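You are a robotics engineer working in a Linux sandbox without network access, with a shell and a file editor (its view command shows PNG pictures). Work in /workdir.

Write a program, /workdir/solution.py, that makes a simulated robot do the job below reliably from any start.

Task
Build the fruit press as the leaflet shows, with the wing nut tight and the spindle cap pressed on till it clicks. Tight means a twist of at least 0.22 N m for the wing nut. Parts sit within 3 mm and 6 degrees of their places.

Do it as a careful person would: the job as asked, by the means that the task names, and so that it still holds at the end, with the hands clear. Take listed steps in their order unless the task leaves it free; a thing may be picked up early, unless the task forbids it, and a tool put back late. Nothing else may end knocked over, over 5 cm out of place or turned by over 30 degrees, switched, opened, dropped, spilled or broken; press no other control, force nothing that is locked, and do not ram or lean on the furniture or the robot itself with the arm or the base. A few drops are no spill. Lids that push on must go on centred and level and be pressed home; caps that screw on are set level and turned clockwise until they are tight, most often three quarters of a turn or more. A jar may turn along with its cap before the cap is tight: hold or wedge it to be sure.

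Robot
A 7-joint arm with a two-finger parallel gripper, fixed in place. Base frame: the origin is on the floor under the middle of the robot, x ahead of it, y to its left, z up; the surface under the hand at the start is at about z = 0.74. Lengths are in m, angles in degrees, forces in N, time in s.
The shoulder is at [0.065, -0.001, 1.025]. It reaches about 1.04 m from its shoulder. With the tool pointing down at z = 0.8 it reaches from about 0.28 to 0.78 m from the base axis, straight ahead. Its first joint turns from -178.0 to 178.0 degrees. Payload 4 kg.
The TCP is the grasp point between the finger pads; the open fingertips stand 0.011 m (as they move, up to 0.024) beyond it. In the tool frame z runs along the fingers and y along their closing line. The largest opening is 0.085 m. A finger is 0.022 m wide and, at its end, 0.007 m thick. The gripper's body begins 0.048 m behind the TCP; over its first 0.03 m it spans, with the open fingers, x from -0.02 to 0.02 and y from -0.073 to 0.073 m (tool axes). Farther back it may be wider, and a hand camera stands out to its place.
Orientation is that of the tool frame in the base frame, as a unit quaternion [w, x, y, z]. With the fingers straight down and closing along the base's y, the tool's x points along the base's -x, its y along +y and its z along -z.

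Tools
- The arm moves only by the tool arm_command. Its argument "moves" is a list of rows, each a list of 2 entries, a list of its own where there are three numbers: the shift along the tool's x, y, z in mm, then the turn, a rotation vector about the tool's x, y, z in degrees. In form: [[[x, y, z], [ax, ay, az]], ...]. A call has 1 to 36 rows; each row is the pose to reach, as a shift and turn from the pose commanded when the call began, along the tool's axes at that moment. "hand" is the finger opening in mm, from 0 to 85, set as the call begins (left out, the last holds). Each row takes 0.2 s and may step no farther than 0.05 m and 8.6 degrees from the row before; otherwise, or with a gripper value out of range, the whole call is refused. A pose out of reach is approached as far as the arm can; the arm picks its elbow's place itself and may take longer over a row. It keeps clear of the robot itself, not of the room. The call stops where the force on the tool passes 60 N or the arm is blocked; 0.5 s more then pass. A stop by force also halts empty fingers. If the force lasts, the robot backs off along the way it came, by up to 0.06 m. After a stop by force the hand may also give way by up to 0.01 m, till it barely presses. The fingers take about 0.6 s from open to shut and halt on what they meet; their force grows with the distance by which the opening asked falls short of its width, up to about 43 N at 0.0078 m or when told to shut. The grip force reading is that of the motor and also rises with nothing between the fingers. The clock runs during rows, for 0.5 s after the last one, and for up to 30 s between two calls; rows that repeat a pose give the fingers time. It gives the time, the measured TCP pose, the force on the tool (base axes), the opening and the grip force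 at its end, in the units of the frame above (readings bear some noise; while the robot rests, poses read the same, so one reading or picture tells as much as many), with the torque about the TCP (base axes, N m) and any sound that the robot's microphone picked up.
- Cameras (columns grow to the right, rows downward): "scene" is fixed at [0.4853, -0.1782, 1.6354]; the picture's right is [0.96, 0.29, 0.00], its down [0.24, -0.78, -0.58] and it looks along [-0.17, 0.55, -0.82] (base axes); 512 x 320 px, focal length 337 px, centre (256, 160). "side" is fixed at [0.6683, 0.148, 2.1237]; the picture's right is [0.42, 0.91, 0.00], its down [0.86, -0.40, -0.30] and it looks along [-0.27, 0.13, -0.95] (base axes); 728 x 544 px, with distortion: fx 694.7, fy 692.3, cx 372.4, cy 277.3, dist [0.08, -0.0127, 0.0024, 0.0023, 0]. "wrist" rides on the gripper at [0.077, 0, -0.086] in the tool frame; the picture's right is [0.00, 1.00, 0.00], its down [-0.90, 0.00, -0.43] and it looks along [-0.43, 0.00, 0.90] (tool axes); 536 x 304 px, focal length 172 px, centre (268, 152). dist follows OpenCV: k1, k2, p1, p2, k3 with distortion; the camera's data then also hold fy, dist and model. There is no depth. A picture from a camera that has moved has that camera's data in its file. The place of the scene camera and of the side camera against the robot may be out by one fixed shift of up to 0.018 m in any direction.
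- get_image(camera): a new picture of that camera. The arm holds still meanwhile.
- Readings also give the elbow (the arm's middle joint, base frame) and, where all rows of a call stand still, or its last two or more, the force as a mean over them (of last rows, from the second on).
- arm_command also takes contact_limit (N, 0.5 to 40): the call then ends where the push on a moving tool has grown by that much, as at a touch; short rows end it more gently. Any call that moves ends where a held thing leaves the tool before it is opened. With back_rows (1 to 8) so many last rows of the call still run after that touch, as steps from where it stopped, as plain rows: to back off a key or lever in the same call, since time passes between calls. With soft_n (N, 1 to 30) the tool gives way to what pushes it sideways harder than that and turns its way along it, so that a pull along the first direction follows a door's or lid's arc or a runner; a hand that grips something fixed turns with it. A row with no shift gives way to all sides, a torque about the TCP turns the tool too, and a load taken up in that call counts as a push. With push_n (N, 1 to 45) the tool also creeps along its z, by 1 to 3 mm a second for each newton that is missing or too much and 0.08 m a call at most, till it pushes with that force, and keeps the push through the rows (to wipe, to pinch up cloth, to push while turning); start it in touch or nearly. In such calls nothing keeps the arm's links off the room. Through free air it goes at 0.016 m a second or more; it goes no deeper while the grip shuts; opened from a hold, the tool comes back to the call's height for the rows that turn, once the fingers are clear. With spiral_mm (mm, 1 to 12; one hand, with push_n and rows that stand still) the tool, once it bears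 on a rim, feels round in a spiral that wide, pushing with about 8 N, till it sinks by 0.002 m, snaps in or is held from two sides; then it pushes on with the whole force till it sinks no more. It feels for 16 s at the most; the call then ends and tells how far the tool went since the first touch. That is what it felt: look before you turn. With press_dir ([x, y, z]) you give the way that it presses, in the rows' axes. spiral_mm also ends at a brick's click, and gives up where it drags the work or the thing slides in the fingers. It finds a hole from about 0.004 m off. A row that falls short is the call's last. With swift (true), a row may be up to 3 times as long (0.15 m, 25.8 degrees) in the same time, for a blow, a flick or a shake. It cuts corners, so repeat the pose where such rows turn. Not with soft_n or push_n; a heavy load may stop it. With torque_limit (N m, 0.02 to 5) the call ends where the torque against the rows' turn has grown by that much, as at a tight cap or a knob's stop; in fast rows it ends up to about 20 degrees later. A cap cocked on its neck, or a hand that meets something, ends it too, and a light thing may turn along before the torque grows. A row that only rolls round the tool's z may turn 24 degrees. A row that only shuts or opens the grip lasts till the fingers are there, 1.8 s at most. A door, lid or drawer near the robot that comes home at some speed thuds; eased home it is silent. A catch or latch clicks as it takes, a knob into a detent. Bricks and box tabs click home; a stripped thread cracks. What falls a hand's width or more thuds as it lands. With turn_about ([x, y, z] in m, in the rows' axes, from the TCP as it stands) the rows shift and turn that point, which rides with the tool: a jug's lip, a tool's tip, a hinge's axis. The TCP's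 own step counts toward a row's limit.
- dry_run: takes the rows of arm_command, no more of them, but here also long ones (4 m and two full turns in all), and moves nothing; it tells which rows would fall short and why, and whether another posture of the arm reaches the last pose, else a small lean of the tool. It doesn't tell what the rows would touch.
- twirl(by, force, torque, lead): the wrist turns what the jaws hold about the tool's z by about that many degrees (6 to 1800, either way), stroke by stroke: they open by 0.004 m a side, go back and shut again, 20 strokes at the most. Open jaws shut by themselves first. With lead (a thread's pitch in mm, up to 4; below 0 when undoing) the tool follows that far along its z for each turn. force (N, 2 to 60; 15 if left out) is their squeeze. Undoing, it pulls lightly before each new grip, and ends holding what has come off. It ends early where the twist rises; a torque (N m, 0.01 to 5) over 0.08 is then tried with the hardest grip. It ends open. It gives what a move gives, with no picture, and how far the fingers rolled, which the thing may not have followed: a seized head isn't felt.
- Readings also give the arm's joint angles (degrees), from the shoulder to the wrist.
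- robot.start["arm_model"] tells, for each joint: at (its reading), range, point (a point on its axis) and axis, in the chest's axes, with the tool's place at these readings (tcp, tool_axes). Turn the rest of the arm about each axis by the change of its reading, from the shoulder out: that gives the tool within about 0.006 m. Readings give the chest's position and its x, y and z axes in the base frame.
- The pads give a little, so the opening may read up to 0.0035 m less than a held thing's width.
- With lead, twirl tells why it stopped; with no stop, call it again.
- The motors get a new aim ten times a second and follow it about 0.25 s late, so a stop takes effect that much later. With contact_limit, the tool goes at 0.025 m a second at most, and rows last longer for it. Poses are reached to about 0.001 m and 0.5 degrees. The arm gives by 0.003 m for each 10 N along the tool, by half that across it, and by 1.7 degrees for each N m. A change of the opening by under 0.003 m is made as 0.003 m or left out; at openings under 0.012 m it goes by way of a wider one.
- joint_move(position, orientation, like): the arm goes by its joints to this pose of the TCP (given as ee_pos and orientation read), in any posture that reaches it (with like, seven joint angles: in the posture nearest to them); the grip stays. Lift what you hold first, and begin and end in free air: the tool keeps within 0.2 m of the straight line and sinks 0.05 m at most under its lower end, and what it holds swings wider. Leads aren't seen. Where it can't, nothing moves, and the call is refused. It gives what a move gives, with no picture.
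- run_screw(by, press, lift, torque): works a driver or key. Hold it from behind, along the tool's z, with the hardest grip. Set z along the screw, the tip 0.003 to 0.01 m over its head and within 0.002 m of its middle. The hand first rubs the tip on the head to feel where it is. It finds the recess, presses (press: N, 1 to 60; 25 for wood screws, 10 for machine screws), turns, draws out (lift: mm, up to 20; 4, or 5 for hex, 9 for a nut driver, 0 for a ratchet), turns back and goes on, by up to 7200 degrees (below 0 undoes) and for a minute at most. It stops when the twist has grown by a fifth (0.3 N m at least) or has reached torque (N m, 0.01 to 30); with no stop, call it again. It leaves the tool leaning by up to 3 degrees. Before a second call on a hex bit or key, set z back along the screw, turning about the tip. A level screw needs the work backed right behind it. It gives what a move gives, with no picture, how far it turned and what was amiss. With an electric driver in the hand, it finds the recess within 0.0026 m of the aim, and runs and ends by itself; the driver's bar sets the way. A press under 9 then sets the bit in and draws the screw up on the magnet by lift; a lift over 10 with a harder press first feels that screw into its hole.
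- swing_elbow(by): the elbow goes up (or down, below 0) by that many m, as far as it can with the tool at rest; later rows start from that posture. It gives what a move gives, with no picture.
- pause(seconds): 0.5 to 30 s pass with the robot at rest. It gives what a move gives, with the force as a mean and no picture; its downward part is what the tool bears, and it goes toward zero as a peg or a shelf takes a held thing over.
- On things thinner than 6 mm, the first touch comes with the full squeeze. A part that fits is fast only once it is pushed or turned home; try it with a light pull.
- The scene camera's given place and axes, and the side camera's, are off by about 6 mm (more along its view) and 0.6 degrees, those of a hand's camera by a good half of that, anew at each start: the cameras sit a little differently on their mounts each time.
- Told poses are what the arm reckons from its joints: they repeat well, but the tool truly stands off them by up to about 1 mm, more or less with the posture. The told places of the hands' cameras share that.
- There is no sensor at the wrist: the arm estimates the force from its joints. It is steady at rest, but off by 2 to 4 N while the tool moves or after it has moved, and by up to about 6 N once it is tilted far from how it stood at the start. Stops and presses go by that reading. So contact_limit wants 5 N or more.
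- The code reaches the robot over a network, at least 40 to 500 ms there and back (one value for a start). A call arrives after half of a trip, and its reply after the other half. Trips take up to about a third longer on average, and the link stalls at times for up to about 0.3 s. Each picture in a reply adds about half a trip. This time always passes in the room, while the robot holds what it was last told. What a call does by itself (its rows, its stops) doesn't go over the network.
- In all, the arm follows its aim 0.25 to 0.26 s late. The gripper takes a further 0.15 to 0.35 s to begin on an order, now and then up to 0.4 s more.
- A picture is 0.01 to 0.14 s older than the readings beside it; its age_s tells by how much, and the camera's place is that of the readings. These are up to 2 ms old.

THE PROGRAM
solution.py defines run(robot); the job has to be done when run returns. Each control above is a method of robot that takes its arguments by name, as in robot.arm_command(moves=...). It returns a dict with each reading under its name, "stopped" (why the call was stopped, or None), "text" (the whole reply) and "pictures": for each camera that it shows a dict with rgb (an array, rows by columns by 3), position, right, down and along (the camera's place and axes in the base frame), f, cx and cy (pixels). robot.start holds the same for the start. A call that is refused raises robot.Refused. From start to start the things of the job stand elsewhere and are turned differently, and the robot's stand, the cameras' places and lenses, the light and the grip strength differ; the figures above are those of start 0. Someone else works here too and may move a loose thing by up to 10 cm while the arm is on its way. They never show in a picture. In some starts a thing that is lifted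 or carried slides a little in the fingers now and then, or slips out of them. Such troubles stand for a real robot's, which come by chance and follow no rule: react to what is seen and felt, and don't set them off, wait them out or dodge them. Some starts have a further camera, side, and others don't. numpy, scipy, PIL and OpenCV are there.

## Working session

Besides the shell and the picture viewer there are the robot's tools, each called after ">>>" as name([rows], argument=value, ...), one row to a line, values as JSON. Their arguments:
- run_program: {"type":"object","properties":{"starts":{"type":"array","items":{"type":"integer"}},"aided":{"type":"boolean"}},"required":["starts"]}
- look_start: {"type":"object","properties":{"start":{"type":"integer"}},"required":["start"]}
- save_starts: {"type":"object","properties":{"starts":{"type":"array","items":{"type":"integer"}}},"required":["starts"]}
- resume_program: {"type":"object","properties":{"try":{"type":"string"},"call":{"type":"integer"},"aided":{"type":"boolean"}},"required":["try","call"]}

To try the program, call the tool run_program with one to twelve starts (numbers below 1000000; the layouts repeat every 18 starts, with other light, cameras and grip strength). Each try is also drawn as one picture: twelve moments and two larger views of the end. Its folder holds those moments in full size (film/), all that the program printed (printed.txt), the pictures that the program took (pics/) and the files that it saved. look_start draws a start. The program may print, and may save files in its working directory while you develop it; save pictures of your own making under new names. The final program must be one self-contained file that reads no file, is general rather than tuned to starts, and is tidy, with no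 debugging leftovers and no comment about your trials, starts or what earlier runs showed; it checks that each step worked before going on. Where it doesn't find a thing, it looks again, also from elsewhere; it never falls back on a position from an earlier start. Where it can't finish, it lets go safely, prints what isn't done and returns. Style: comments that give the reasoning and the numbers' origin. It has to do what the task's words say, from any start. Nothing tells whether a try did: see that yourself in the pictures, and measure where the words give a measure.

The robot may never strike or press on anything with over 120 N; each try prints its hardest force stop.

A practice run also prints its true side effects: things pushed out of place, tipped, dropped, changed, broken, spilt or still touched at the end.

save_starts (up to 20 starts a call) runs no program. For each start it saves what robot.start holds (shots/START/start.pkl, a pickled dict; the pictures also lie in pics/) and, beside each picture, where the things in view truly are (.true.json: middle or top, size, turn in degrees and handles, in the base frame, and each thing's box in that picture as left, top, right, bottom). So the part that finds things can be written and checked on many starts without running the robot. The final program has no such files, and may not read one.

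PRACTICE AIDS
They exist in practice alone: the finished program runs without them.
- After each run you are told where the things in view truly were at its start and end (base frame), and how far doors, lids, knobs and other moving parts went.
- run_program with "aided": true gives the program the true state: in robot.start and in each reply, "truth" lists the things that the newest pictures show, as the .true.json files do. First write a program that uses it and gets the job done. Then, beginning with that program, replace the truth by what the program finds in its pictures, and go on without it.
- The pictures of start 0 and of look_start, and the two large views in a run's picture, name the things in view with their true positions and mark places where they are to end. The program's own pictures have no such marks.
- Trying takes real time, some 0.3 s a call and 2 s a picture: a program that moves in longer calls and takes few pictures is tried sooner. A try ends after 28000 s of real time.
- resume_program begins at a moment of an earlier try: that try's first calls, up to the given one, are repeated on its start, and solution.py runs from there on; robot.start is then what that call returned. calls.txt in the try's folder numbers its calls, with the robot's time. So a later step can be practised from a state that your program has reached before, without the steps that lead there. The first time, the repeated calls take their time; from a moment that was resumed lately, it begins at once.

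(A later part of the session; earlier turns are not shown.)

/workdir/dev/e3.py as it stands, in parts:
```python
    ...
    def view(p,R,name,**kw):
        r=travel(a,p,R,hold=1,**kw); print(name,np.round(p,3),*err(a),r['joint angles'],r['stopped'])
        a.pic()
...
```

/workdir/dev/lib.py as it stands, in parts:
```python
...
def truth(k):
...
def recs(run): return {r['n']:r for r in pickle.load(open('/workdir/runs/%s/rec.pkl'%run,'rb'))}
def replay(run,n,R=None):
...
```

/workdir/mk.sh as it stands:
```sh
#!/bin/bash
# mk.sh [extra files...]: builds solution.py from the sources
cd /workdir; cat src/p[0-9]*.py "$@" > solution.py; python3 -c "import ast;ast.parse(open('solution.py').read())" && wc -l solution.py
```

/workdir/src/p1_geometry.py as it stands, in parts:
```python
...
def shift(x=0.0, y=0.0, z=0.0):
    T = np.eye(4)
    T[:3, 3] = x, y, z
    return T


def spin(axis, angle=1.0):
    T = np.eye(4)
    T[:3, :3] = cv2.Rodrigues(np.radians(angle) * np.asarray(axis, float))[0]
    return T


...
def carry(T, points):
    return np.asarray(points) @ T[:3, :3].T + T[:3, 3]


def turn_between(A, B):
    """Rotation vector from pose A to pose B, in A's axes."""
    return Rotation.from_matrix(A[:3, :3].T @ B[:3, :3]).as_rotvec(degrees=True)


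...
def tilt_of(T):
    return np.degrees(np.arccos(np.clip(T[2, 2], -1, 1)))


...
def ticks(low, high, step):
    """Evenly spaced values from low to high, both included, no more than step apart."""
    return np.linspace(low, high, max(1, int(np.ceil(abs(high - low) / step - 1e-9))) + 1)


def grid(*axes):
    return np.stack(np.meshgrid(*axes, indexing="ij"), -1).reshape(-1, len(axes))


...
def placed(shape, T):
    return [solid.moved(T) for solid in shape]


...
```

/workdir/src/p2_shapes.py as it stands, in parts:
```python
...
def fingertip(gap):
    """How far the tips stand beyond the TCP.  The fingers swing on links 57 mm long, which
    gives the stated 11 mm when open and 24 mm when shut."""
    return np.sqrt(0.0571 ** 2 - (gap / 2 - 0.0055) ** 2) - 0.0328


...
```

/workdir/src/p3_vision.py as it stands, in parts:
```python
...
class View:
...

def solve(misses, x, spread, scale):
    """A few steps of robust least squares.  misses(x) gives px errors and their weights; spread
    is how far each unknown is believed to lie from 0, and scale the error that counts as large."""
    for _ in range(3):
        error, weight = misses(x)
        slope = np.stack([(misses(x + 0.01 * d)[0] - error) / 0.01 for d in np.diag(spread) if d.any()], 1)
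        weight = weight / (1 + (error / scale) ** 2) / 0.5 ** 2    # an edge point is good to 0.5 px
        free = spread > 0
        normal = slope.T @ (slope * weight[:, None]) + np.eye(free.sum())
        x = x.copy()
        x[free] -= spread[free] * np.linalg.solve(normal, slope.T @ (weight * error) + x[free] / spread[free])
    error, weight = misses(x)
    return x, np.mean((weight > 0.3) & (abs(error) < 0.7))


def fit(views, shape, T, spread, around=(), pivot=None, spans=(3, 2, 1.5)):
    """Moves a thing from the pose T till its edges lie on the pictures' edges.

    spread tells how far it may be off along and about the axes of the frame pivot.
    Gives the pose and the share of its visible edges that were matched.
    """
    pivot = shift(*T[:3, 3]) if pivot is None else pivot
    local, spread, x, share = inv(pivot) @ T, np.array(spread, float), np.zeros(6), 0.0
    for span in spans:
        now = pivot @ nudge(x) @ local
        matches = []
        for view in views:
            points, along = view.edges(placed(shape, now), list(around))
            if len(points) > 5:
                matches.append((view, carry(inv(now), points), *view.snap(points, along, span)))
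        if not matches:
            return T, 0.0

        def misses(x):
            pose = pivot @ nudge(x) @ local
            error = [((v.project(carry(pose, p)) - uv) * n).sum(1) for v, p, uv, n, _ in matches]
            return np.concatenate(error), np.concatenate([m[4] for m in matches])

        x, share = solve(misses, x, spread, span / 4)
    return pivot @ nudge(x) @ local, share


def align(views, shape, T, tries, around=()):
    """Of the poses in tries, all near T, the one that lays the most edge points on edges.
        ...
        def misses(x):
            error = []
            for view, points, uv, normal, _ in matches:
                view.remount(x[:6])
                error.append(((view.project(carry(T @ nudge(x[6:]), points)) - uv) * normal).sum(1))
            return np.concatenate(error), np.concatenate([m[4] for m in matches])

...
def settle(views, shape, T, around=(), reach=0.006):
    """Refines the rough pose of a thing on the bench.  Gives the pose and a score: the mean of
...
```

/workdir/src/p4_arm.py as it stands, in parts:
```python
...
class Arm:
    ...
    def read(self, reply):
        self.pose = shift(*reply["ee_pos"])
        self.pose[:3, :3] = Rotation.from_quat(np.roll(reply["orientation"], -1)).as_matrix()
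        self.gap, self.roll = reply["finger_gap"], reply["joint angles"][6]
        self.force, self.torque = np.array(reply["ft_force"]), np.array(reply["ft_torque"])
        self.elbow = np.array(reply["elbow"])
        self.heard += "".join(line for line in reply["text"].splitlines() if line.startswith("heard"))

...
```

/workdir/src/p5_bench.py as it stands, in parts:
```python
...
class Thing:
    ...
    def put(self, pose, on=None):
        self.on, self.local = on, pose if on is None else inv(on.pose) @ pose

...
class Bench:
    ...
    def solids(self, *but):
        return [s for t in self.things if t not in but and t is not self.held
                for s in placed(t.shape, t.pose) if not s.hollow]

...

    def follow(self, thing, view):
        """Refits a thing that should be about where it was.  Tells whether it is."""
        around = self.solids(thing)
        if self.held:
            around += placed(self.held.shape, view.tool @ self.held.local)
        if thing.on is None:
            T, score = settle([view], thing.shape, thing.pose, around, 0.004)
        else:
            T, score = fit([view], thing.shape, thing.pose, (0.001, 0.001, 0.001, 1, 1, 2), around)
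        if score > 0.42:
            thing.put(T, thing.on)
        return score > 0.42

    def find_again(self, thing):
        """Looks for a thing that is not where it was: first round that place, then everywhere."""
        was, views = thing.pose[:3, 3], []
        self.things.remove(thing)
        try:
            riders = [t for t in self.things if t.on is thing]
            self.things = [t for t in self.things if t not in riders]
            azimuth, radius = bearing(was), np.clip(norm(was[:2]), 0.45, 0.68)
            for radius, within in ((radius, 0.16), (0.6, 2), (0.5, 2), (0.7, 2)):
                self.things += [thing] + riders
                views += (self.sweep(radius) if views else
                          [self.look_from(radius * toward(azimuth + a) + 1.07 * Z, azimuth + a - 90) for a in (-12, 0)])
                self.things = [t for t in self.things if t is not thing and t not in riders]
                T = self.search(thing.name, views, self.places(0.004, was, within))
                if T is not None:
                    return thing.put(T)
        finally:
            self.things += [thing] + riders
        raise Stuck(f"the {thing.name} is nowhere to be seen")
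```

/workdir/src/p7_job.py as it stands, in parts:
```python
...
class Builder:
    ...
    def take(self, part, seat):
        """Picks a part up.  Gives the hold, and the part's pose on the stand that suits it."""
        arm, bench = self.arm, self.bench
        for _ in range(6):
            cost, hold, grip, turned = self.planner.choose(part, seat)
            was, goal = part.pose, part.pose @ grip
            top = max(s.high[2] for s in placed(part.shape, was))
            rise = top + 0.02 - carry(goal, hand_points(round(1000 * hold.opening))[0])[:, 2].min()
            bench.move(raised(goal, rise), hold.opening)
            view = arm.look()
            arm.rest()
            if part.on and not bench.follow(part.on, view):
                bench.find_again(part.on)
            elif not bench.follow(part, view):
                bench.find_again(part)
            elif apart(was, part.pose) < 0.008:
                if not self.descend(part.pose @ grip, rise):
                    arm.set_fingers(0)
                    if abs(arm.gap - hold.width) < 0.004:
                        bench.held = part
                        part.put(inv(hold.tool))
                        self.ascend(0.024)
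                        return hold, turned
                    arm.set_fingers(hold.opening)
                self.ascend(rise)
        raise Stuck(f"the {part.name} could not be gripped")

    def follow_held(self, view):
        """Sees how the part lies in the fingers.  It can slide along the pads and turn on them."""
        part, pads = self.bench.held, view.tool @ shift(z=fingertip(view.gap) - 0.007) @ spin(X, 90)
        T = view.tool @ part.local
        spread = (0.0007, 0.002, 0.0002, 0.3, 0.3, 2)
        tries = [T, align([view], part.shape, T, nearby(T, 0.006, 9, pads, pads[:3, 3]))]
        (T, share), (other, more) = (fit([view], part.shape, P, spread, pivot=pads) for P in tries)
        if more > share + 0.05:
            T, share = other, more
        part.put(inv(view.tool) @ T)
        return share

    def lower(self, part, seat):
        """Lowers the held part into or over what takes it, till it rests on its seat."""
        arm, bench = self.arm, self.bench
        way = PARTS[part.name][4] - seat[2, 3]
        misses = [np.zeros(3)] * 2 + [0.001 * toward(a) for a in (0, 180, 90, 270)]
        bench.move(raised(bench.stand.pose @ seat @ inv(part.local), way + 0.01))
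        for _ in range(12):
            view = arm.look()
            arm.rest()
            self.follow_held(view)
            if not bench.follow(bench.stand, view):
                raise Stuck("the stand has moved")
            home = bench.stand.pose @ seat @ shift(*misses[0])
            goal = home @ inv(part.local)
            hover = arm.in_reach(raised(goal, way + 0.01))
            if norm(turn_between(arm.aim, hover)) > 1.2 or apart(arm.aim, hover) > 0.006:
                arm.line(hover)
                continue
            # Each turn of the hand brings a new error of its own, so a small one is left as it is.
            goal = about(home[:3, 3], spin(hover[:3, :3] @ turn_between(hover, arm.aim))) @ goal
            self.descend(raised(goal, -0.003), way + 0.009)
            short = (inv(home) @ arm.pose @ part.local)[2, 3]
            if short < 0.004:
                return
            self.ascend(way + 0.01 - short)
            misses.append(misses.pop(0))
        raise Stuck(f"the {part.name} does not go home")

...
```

View /workdir/v/a.png

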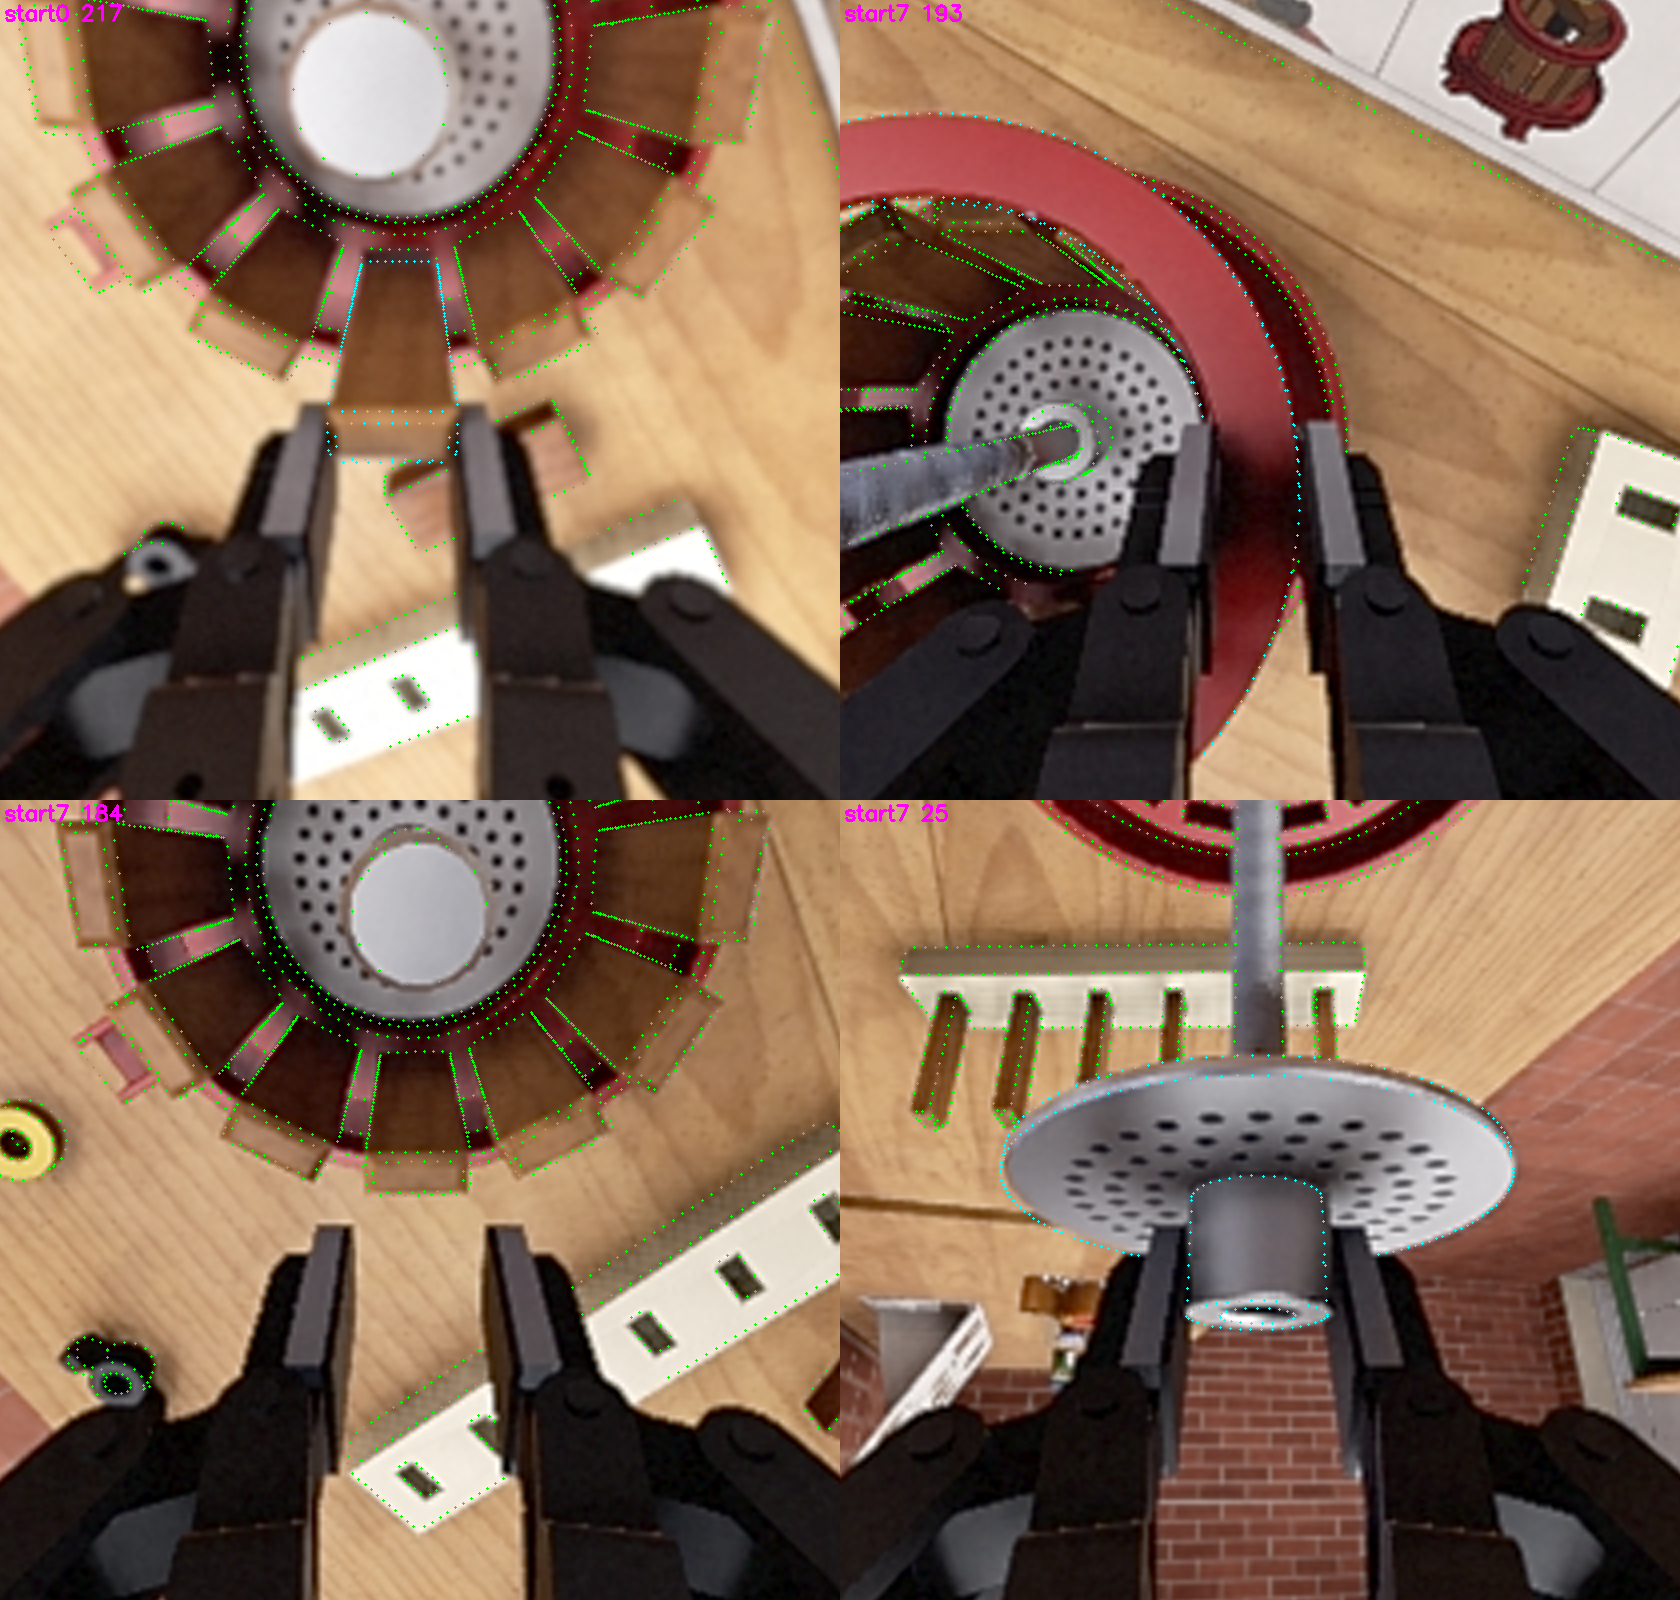

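```bash
cd /workdir && cat > dev/ed.py <<'EOF'
def sub(f,a,b):
    f='/workdir/'+f; s=open(f).read(); assert s.count(a)==1,(f,a,s.count(a)); open(f,'w').write(s.replace(a,b))
def cut(f,a,b,new):
    f='/workdir/'+f; s=open(f).read(); i=s.index(a); j=s.index(b,i) if b else len(s); open(f,'w').write(s[:i]+new+s[j:])
EOF
cd dev && python3 - <<'EOF'
from ed import *
sub('src/p3_vision.py','''def solve(misses, x, spread, scale):
    """A few steps of robust least squares.  misses(x) gives px errors and their weights; spread
    is how far each unknown is believed to lie from 0, and scale the error that counts as large."""''','''def solve(misses, x, spread, scale, worth):
    """A few steps of robust least squares.  misses(x) gives px errors and their weights; spread
    is how far each unknown is believed to lie from 0, and scale the error that counts as large.
    Points of one edge err alike, so all together count as no more than worth separate ones."""''')
sub('src/p3_vision.py','''/ 0.5 ** 2    # an edge point is good to 0.5 px''','''* min(1, worth / len(error)) / 0.5 ** 2   # a point is good to 0.5 px''')
sub('src/p3_vision.py','solve(misses, x, spread, span / 4)','solve(misses, x, spread, span / 4, 40 * len(matches))')
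sub('src/p3_vision.py','solve(misses, x, spread, scale)\n        poses','solve(misses, x, spread, scale, np.inf)\n        poses')
cut('src/p5_bench.py','    def follow(self','    def find_again','''    def riders(self, thing):
        return [t for t in self.things if t.on is thing and t is not self.held]

    def follow(self, thing, view):
        """Refits a thing that should be about where it was.  Tells whether it is."""
        riders = self.riders(thing)
        shape = thing.shape + [s for t in riders for s in placed(t.shape, t.local)]
        around = self.solids(thing, *riders)
        if self.held:
            around += placed(self.held.shape, view.tool @ self.held.local)
        if thing.on or riders or thing is self.stand:
            T, score = fit([view], shape, thing.pose, (0.0015, 0.0015, 0, 0, 0, 1), around)
        else:
            T, score = settle([view], shape, thing.pose, around, 0.004)
        if score > 0.45:
            thing.put(T, thing.on)
        return score > 0.45

''')
cut('src/p7_job.py','    def follow_held','    def lower','''    def follow_held(self, view):
        """Sees how the part lies in the fingers.  One picture cannot tell depth well, so only
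        what the part can do is allowed for: sink between the pads, and swing on them."""
        part = self.bench.held
        T = view.tool @ part.local
        pads = shift(*carry(view.tool, (0, 0, fingertip(view.gap) - 0.007)) - T[:3, 3]) @ T
        slid = np.array([pads @ spin(Y, a) @ shift(z=z) @ inv(pads) @ T
                         for z, a in grid(ticks(-0.012, 0.004, 0.001), ticks(-12, 12, 0.75))])
        (T, share), (other, more) = (fit([view], part.shape, P, (0.0004, 0.0004, 0.001, 0.3, 1.5, 0.3), pivot=pads)
                                     for P in (T, align([view], part.shape, T, slid)))
        if more > share + 0.1:
            T, share = other, more
        part.put(inv(view.tool) @ T)
        return share

''')
EOF
cat > t14.py <<'EOF'
from lib import *
import re
rng=np.random.default_rng(0)
for run in sys.argv[1:]:
    R=recs(run); prev=''
    for line in open('/workdir/runs/%s/log.txt'%run):
        w=line.split()
        if len(w)<4 or w[2] not in('held','follow','PLAN'): continue
        n=int(w[0])
        if w[2]=='held' and prev=='PLAN':
            v,b=replay(run,n,R); B=Builder.__new__(Builder); B.bench=b; was=b.held.local
            sh=B.follow_held(v); T=v.tool@b.held.local; c=carry(T,(0,0,max(s.high[2] for s in b.held.shape)/2))
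            tr=min((t for t in (v.truth['things'] if isinstance(v.truth,dict) else v.truth)),key=lambda t:norm(t['centre']-c))
            p=b.stand.pose; t0=time.time(); ok=b.follow(b.stand,v)
            print(run,n,b.held.name,round(sh,2),np.round(1e3*(inv(was)@b.held.local)[:3,3],1),np.round(turn_between(was,b.held.local),1),'err',np.round((c-tr['centre'])@T[:3,:3]*1e3,1),'tilt',round(tilt_of(T),1),tr['tilt'],ok,np.round(1e3*(b.stand.pose-p)[:2,3],1),round(time.time()-t0,1))
        if w[2]!='follow': prev=w[2]
EOF
python3 t14.py 018_start0 018_start2 018_start5 018_start7
```

```text
018_start0 36 disc 0.79 [ 0.3 -0.1 -2.7] [-0.1 -1.5  0. ] err [ 1.3 -0.2 -1.4] tilt 1.4 2 True [0.3 0.4] 0.0
018_start0 50 stave 0.57 [-0.2  0.9  0.3] [ 0.3  0.1 -0. ] err [ 0.7  0.4 -0.6] tilt 0.2 1 True [ 0.5 -0.3] 0.1
018_start0 63 stave 0.65 [-0.1  0.4  0.3] [ 0.3  0.  -0. ] err [ 1.1 -0.2  0.2] tilt 0.5 0 True [0.2 0.1] 0.1
018_start0 89 stave 0.65 [0.8 0.5 0.2] [ 0.3 -0.6 -0. ] err [0.3 0.2 1.8] tilt 0.7 0 True [-0.1  0. ] 0.1
018_start0 119 stave 0.72 [ 0.8 -0.3  0.3] [-0.  -0.7  0. ] err [ 0.2 -1.   1.2] tilt 0.9 0 True [-0.  -0.1] 0.1
018_start0 130 stave 0.74 [ 0.7 -0.   0.9] [ 0.  -0.6  0. ] err [ 0.5 -0.7  2.1] tilt 0.9 0 True [-0.2  0. ] 0.1
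018_start0 141 stave 0.73 [ 0.4 -0.2  0.2] [-0.  -0.3 -0. ] err [ 0.1 -0.4 -0.7] tilt 0.5 0 True [-0.5  0.2] 0.1
018_start0 152 stave 0.74 [-0.4  0.2 -0.5] [0.2 0.3 0. ] err [-1.  -0.4 -1.1] tilt 0.4 1 True [-0.3 -0.2] 0.1
018_start0 163 stave 0.74 [ 0.5  0.1 -0.9] [ 0.1 -0.3  0. ] err [ 7.6 26.5 23.1] tilt 0.3 0 True [-0.2 -0.3] 0.1
018_start0 179 stave 0.67 [ 1.2 -0.5 -0.8] [-0.2 -0.7 -0. ] err [-1.3 -0.1 -0.9] tilt 0.5 0 True [ 0.3 -0.3] 0.1
018_start0 193 stave 0.76 [ 0.4  0.5 -0.7] [ 0.2 -0.3 -0. ] err [-0.7  0.5 -0. ] tilt 0.1 0 True [ 0.2 -0.2] 0.1
018_start0 204 stave 0.81 [ 0.7 -0.1 -1.4] [-0.  -0.6 -0. ] err [ 0.3  0.1 -0.8] tilt 0.5 1 True [-0.4 -0.4] 0.1
018_start0 215 stave 0.76 [0.5 0.  0.4] [-0.1 -0.1 -0. ] err [  8.7 -26.9  24. ] tilt 0.1 0 True [ 0.2 -0.2] 0.2
018_start2 25 disc 0.7 [ 0.   0.  -0.3] [ 0.   0.8 -0. ] err [-0.   0.9  0.2] tilt 0.7 0 True [ 0.5 -0. ] 0.1
018_start2 37 stave 0.79 [-0.2 -0.3 -0.8] [-0.1  0.1  0. ] err [-0.7 -0.7 -0.5] tilt 0.1 0 True [-0.1  0.1] 0.1
018_start2 48 stave 0.72 [-0.1 -0.1 -0.4] [-0.  0.  0.] err [0.  0.4 2.4] tilt 0.1 0 True [ 0.2 -0.1] 0.1
018_start2 72 stave 0.79 [ 0.1 -0.1 -0.8] [-0. -0.  0.] err [ 9.6 29.7 22.4] tilt 1.0 0 True [-0. -0.] 0.1
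018_start5 25 disc 0.73 [-0.   0.2 -0.7] [ 0.   0.9 -0. ] err [-0.1 -0.2 -1. ] tilt 1.0 0 True [-0.2 -0.6] 0.0
018_start5 37 stave 0.85 [-0.3  0.4 -0.1] [ 0.   0.1 -0. ] err [-0.7  0.7 -0.7] tilt 0.0 0 True [0.1 0.8] 0.1
018_start5 48 stave 0.79 [ 1.1  0.4 -0.7] [ 0.1 -0.6 -0. ] err [-0.4  1.5  1.6] tilt 0.7 0 True [ 0.1 -0.1] 0.1
018_start5 59 stave 0.78 [ 0.1  0.1 -0.9] [ 0.  -0.1 -0. ] err [ 1.3 -0.   0.2] tilt 0.3 0 True [-0.1 -0.5] 0.1
018_start5 70 stave 0.78 [-0.6 -0.5 -1.8] [-0.1  0.5  0. ] err [ 0.5  0.3 -0.2] tilt 0.5 1 True [ 0.6 -0.3] 0.1
018_start5 83 stave 0.75 [-1.  -0.3 -1. ] [-0.1  0.7  0. ] err [ 9.9 30.3 23.5] tilt 0.9 0 True [0.3 0.3] 0.1
018_start7 25 disc 0.82 [ 0.3  0.2 -0.4] [ 0.   0.3 -0. ] err [ 0.7  0.2 -0.1] tilt 0.4 0 True [ 0.  -0.2] 0.0
018_start7 37 stave 0.63 [ 0.6 -0.8 -0.3] [-0.2 -0.3  0. ] err [-0.3 -0.4  0.3] tilt 0.3 0 True [ 0.1 -0.1] 0.1
018_start7 53 stave 0.84 [-0.  -0.6 -0.8] [-0.1  0.1  0. ] err [ 5.6 29.  21.9] tilt 0.1 4 True [0.2 0.1] 0.1
018_start7 64 stave 0.75 [ 0.2 -0.6  0.2] [-0.2 -0.3  0. ] err [-0.5 -0.2 -0.7] tilt 0.4 1 True [0.1 0.3] 0.1
018_start7 77 stave 0.75 [-1.3 -0.1  1. ] [-0.   0.7  0. ] err [-0.3 -0.7  0.7] tilt 0.7 1 True [-0.2  0.1] 0.1
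018_start7 88 stave 0.81 [ 1.2 -0.9 -0.6] [-0.3 -0.7  0. ] err [-1.3 -0.4 -1.1] tilt 0.8 0 True [-0.4  0.2] 0.1
018_start7 106 stave 0.73 [-0.2  0.5 -0.5] [ 0.2  0.2 -0. ] err [-1.6 -0.2 -0.4] tilt 0.3 1 True [-0.1 -0.1] 0.1
018_start7 117 stave 0.73 [-1.5  0.4 -0. ] [0.1 0.9 0. ] err [-0.3 -0.1 -0.5] tilt 1.0 1 True [-0.3 -0.1] 0.1
018_start7 128 stave 0.85 [-1.   0.  -1.9] [-0.1  0.3 -0. ] err [-0.1  0.6 -0.3] tilt 0.1 1 True [ 0.2 -0.3] 0.1
018_start7 139 stave 0.91 [-0.7  0.4 -0.2] [ 0.2  0.4 -0. ] err [ 0.5  0.6 -0.2] tilt 0.5 1 True [-0.   0.3] 0.1
018_start7 150 stave 0.86 [ 0.1 -0.2 -0.4] [-0.2 -0.2  0. ] err [ 1.   0.4 -0.5] tilt 0.4 1 True [0.  0.1] 0.1
018_start7 161 stave 0.79 [ 0.3  0.8 -0.8] [ 0.3 -0.4 -0.1] err [ 1.   0.4 -0.1] tilt 0.5 1 True [-0.   0.3] 0.1
018_start7 176 stave 0.89 [-2.7 -0.4 -0.9] [-0.2  1.6  0. ] err [  7.5 -28.8  23.3] tilt 1.7 0 True [ 0.1 -0.1] 0.2
018_start7 191 hoop 0.38 [ 0.2 -0.3 -0.6] [-0.1 -0.9 -0. ] err [-0.3  0.7  0.3] tilt 1.2 0 True [ 0.1 -0.2] 0.1
```

```bash
cd /workdir/dev && python3 - <<'EOF'
from ed import *
sub('src/p7_job.py','''                        part.put(inv(hold.tool))
''','''                        # The pads centre the part between them; along them it stays where it was.
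                        part.put(shift(*(inv(arm.pose) @ part.pose @ grip)[:3, 3] * (1, 0, 1)) @ inv(hold.tool))
''')
sub('src/p7_job.py','hover)) > 1.2 or','hover)) > 1.5 or')
EOF
cd ..; ./mk.sh dev/hook.py
```

```text
1359 solution.py
```

>>> run_program(starts=[0,5,2,7], aided=true)

```text
start 0: the program ran to its end; ended at 395 s after 193 calls; force stops 0; side effects: none; picture: runs/019_start0/film.png
truly, at the start (base frame, m): press stand middle [0.337, 0.479, 0.847], turned -45.0 degrees; drain disc middle [0.146, 0.418, 0.752], turned -35.0 degrees; pressing plate middle [0.551, 0.105, 0.782], turned -156.0 degrees; basket hoop middle [0.061, 0.736, 0.748], turned -133.0 degrees; pressing block middle [0.426, 0.34, 0.75], turned -136.0 degrees; thrust collar middle [0.205, 0.57, 0.745], turned -10.0 degrees; oak stave middle [0.22, 0.682, 0.793], turned -53.0 degrees; oak stave middle [0.491, 0.283, 0.793], turned -45.0 degrees; oak stave middle [0.115, 0.602, 0.793], turned -53.0 degrees; oak stave middle [0.397, 0.19, 0.793], turned -45.0 degrees; oak stave middle [0.522, 0.314, 0.793], turned -45.0 degrees; oak stave middle [0.15, 0.629, 0.793], turned -53.0 degrees; oak stave middle [0.428, 0.221, 0.793], turned -45.0 degrees; oak stave middle [0.045, 0.549, 0.793], turned -53.0 degrees; oak stave middle [0.185, 0.656, 0.793], turned -53.0 degrees; oak stave middle [0.459, 0.252, 0.793], turned -45.0 degrees
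truly, at the end (base frame, m): press stand middle [0.337, 0.479, 0.847], turned -45.0 degrees; drain disc middle [0.346, 0.489, 0.794], turned -80.0 degrees; pressing plate middle [0.551, 0.105, 0.782], turned -156.0 degrees; basket hoop middle [0.061, 0.736, 0.748], turned -133.0 degrees; pressing block middle [0.426, 0.339, 0.75], turned -135.0 degrees; thrust collar middle [0.205, 0.57, 0.745], turned -10.0 degrees; oak stave middle [0.305, 0.447, 0.829], turned -45.0 degrees; oak stave middle [0.362, 0.544, 0.829], turned -15.0 degrees; oak stave middle [0.29, 0.473, 0.829], turned -75.0 degrees; oak stave middle [0.402, 0.409, 0.745], turned -32.0 degrees; oak stave middle [0.387, 0.529, 0.829], turned -45.0 degrees; oak stave middle [0.388, 0.447, 0.829], turned -135.0 degrees; oak stave middle [0.29, 0.503, 0.829], turned 75.0 degrees; oak stave middle [0.045, 0.549, 0.793], turned -53.0 degrees; oak stave middle [0.403, 0.503, 0.829], turned -75.0 degrees; oak stave middle [0.331, 0.544, 0.829], turned 15.0 degrees
Not done: the stave is nowhere to be seen

start 5: the program ran to its end; ended at 240 s after 114 calls; force stops 0; side effects: none; picture: runs/019_start5/film.png
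truly, at the start (base frame, m): press stand middle [0.488, 0.532, 0.847], turned -129.0 degrees; drain disc middle [0.343, 0.409, 0.752], turned -19.0 degrees; pressing plate middle [0.807, 0.279, 0.782], turned -156.0 degrees; basket hoop middle [0.247, 0.84, 0.748], turned -118.0 degrees; pressing block middle [0.658, 0.126, 0.75], turned -110.0 degrees; thrust collar middle [0.105, 0.545, 0.745], turned -8.0 degrees; oak stave middle [0.363, 0.689, 0.793], turned -45.0 degrees; oak stave middle [0.672, 0.36, 0.793], turned -40.0 degrees; oak stave middle [0.269, 0.596, 0.793], turned -45.0 degrees; oak stave middle [0.587, 0.259, 0.793], turned -40.0 degrees; oak stave middle [0.701, 0.394, 0.793], turned -40.0 degrees; oak stave middle [0.3, 0.627, 0.793], turned -45.0 degrees; oak stave middle [0.616, 0.293, 0.793], turned -40.0 degrees; oak stave middle [0.206, 0.534, 0.793], turned -45.0 degrees; oak stave middle [0.331, 0.658, 0.793], turned -45.0 degrees; oak stave middle [0.644, 0.326, 0.793], turned -40.0 degrees
truly, at the end (base frame, m): press stand middle [0.488, 0.532, 0.847], turned -129.0 degrees; drain disc middle [0.498, 0.524, 0.794], turned -33.0 degrees; pressing plate middle [0.807, 0.279, 0.782], turned -156.0 degrees; basket hoop middle [0.247, 0.84, 0.748], turned -118.0 degrees; pressing block middle [0.658, 0.126, 0.75], turned -110.0 degrees; thrust collar middle [0.105, 0.545, 0.745], turned -8.0 degrees; oak stave middle [0.462, 0.479, 0.829], turned -39.0 degrees; oak stave middle [0.672, 0.36, 0.793], turned -40.0 degrees; oak stave middle [0.269, 0.596, 0.793], turned -45.0 degrees; oak stave middle [0.519, 0.47, 0.829], turned 21.0 degrees; oak stave middle [0.701, 0.394, 0.793], turned -40.0 degrees; oak stave middle [0.3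, 0.627, 0.793], turned -45.0 degrees; oak stave middle [0.489, 0.467, 0.829], turned -9.0 degrees; oak stave middle [0.206, 0.534, 0.793], turned -45.0 degrees; oak stave middle [0.331, 0.658, 0.793], turned -45.0 degrees; oak stave middle [0.644, 0.326, 0.793], turned -40.0 degrees
Not done: the stave is nowhere to be seen

start 2: the program ran to its end; ended at 693 s after 342 calls; force stops 0; side effects: none; picture: runs/019_start2/film.png
truly, at the start (base frame, m): press stand middle [0.435, 0.518, 0.847], turned -46.0 degrees; drain disc middle [0.259, 0.429, 0.752], turned 148.0 degrees; pressing plate middle [0.67, 0.153, 0.782], turned -28.0 degrees; basket hoop middle [0.08, 0.732, 0.748], turned 110.0 degrees; pressing block middle [0.598, 0.456, 0.75], turned -15.0 degrees; thrust collar middle [0.339, 0.637, 0.745], turned 16.0 degrees; oak stave middle [0.307, 0.718, 0.793], turned -45.0 degrees; oak stave middle [0.687, 0.358, 0.793], turned -46.0 degrees; oak stave middle [0.214, 0.624, 0.793], turned -45.0 degrees; oak stave middle [0.592, 0.266, 0.793], turned -46.0 degrees; oak stave middle [0.719, 0.388, 0.793], turned -46.0 degrees; oak stave middle [0.245, 0.656, 0.793], turned -45.0 degrees; oak stave middle [0.624, 0.296, 0.793], turned -46.0 degrees; oak stave middle [0.152, 0.562, 0.793], turned -45.0 degrees; oak stave middle [0.276, 0.687, 0.793], turned -45.0 degrees; oak stave middle [0.655, 0.327, 0.793], turned -46.0 degrees
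truly, at the end (base frame, m): press stand middle [0.435, 0.518, 0.847], turned -46.0 degrees; pressing plate middle [0.444, 0.527, 0.848], turned -22.0 degrees; basket hoop middle [0.445, 0.527, 0.872], turned 78.0 degrees; pressing block middle [0.445, 0.527, 0.901], turned -46.0 degrees; thrust collar middle [0.445, 0.526, 0.916], turned 0.0 degrees; oak stave middle [0.403, 0.486, 0.829], turned -46.0 degrees; oak stave middle [0.486, 0.568, 0.829], turned -46.0 degrees; oak stave middle [0.501, 0.541, 0.829], turned -76.0 degrees; oak stave middle [0.461, 0.583, 0.829], turned -16.0 degrees; oak stave middle [0.428, 0.471, 0.829], turned -16.0 degrees; oak stave middle [0.485, 0.485, 0.829], turned -136.0 degrees; oak stave middle [0.405, 0.569, 0.829], turned 44.0 degrees; oak stave middle [0.458, 0.471, 0.829], turned -166.0 degrees; oak stave middle [0.388, 0.513, 0.829], turned -77.0 degrees; oak stave middle [0.389, 0.543, 0.829], turned 74.0 degrees; oak stave middle [0.5, 0.511, 0.829], turned -106.0 degrees
The fruit press is built.

start 7: the program ran to its end; ended at 612 s after 311 calls; force stops 0; side effects: none; picture: runs/019_start7/film.png
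truly, at the start (base frame, m): press stand middle [0.428, 0.474, 0.847], turned -44.0 degrees; drain disc middle [0.194, 0.414, 0.752], turned -41.0 degrees; pressing plate middle [0.652, 0.115, 0.782], turned 3.0 degrees; basket hoop middle [0.104, 0.764, 0.748], turned -158.0 degrees; pressing block middle [0.731, 0.309, 0.75], turned 172.0 degrees; thrust collar middle [0.31, 0.341, 0.745], turned 88.0 degrees; oak stave middle [0.335, 0.745, 0.793], turned -28.0 degrees; oak stave middle [0.613, 0.367, 0.793], turned -34.0 degrees; oak stave middle [0.273, 0.628, 0.793], turned -28.0 degrees; oak stave middle [0.539, 0.258, 0.793], turned -34.0 degrees; oak stave middle [0.638, 0.404, 0.793], turned -34.0 degrees; oak stave middle [0.294, 0.667, 0.793], turned -28.0 degrees; oak stave middle [0.564, 0.294, 0.793], turned -34.0 degrees; oak stave middle [0.232, 0.551, 0.793], turned -28.0 degrees; oak stave middle [0.315, 0.706, 0.793], turned -28.0 degrees; oak stave middle [0.588, 0.331, 0.793], turned -34.0 degrees
truly, at the end (base frame, m): press stand middle [0.428, 0.474, 0.847], turned -44.0 degrees; drain disc middle [0.438, 0.483, 0.794], turned -42.0 degrees; pressing plate middle [0.436, 0.483, 0.848], turned 23.0 degrees; basket hoop middle [0.437, 0.484, 0.872], turned 159.0 degrees; pressing block middle [0.437, 0.484, 0.901], turned 136.0 degrees; thrust collar middle [0.436, 0.484, 0.916], turned 113.0 degrees; oak stave middle [0.397, 0.442, 0.829], turned -44.0 degrees; oak stave middle [0.451, 0.54, 0.829], turned -14.0 degrees; oak stave middle [0.479, 0.443, 0.829], turned -135.0 degrees; oak stave middle [0.395, 0.524, 0.829], turned 46.0 degrees; oak stave middle [0.423, 0.427, 0.829], turned -13.0 degrees; oak stave middle [0.381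, 0.498, 0.829], turned -104.0 degrees; oak stave middle [0.421, 0.539, 0.829], turned 16.0 degrees; oak stave middle [0.494, 0.469, 0.829], turned -104.0 degrees; oak stave middle [0.381, 0.468, 0.829], turned -74.0 degrees; oak stave middle [0.477, 0.525, 0.829], turned -44.0 degrees
The fruit press is built.
```

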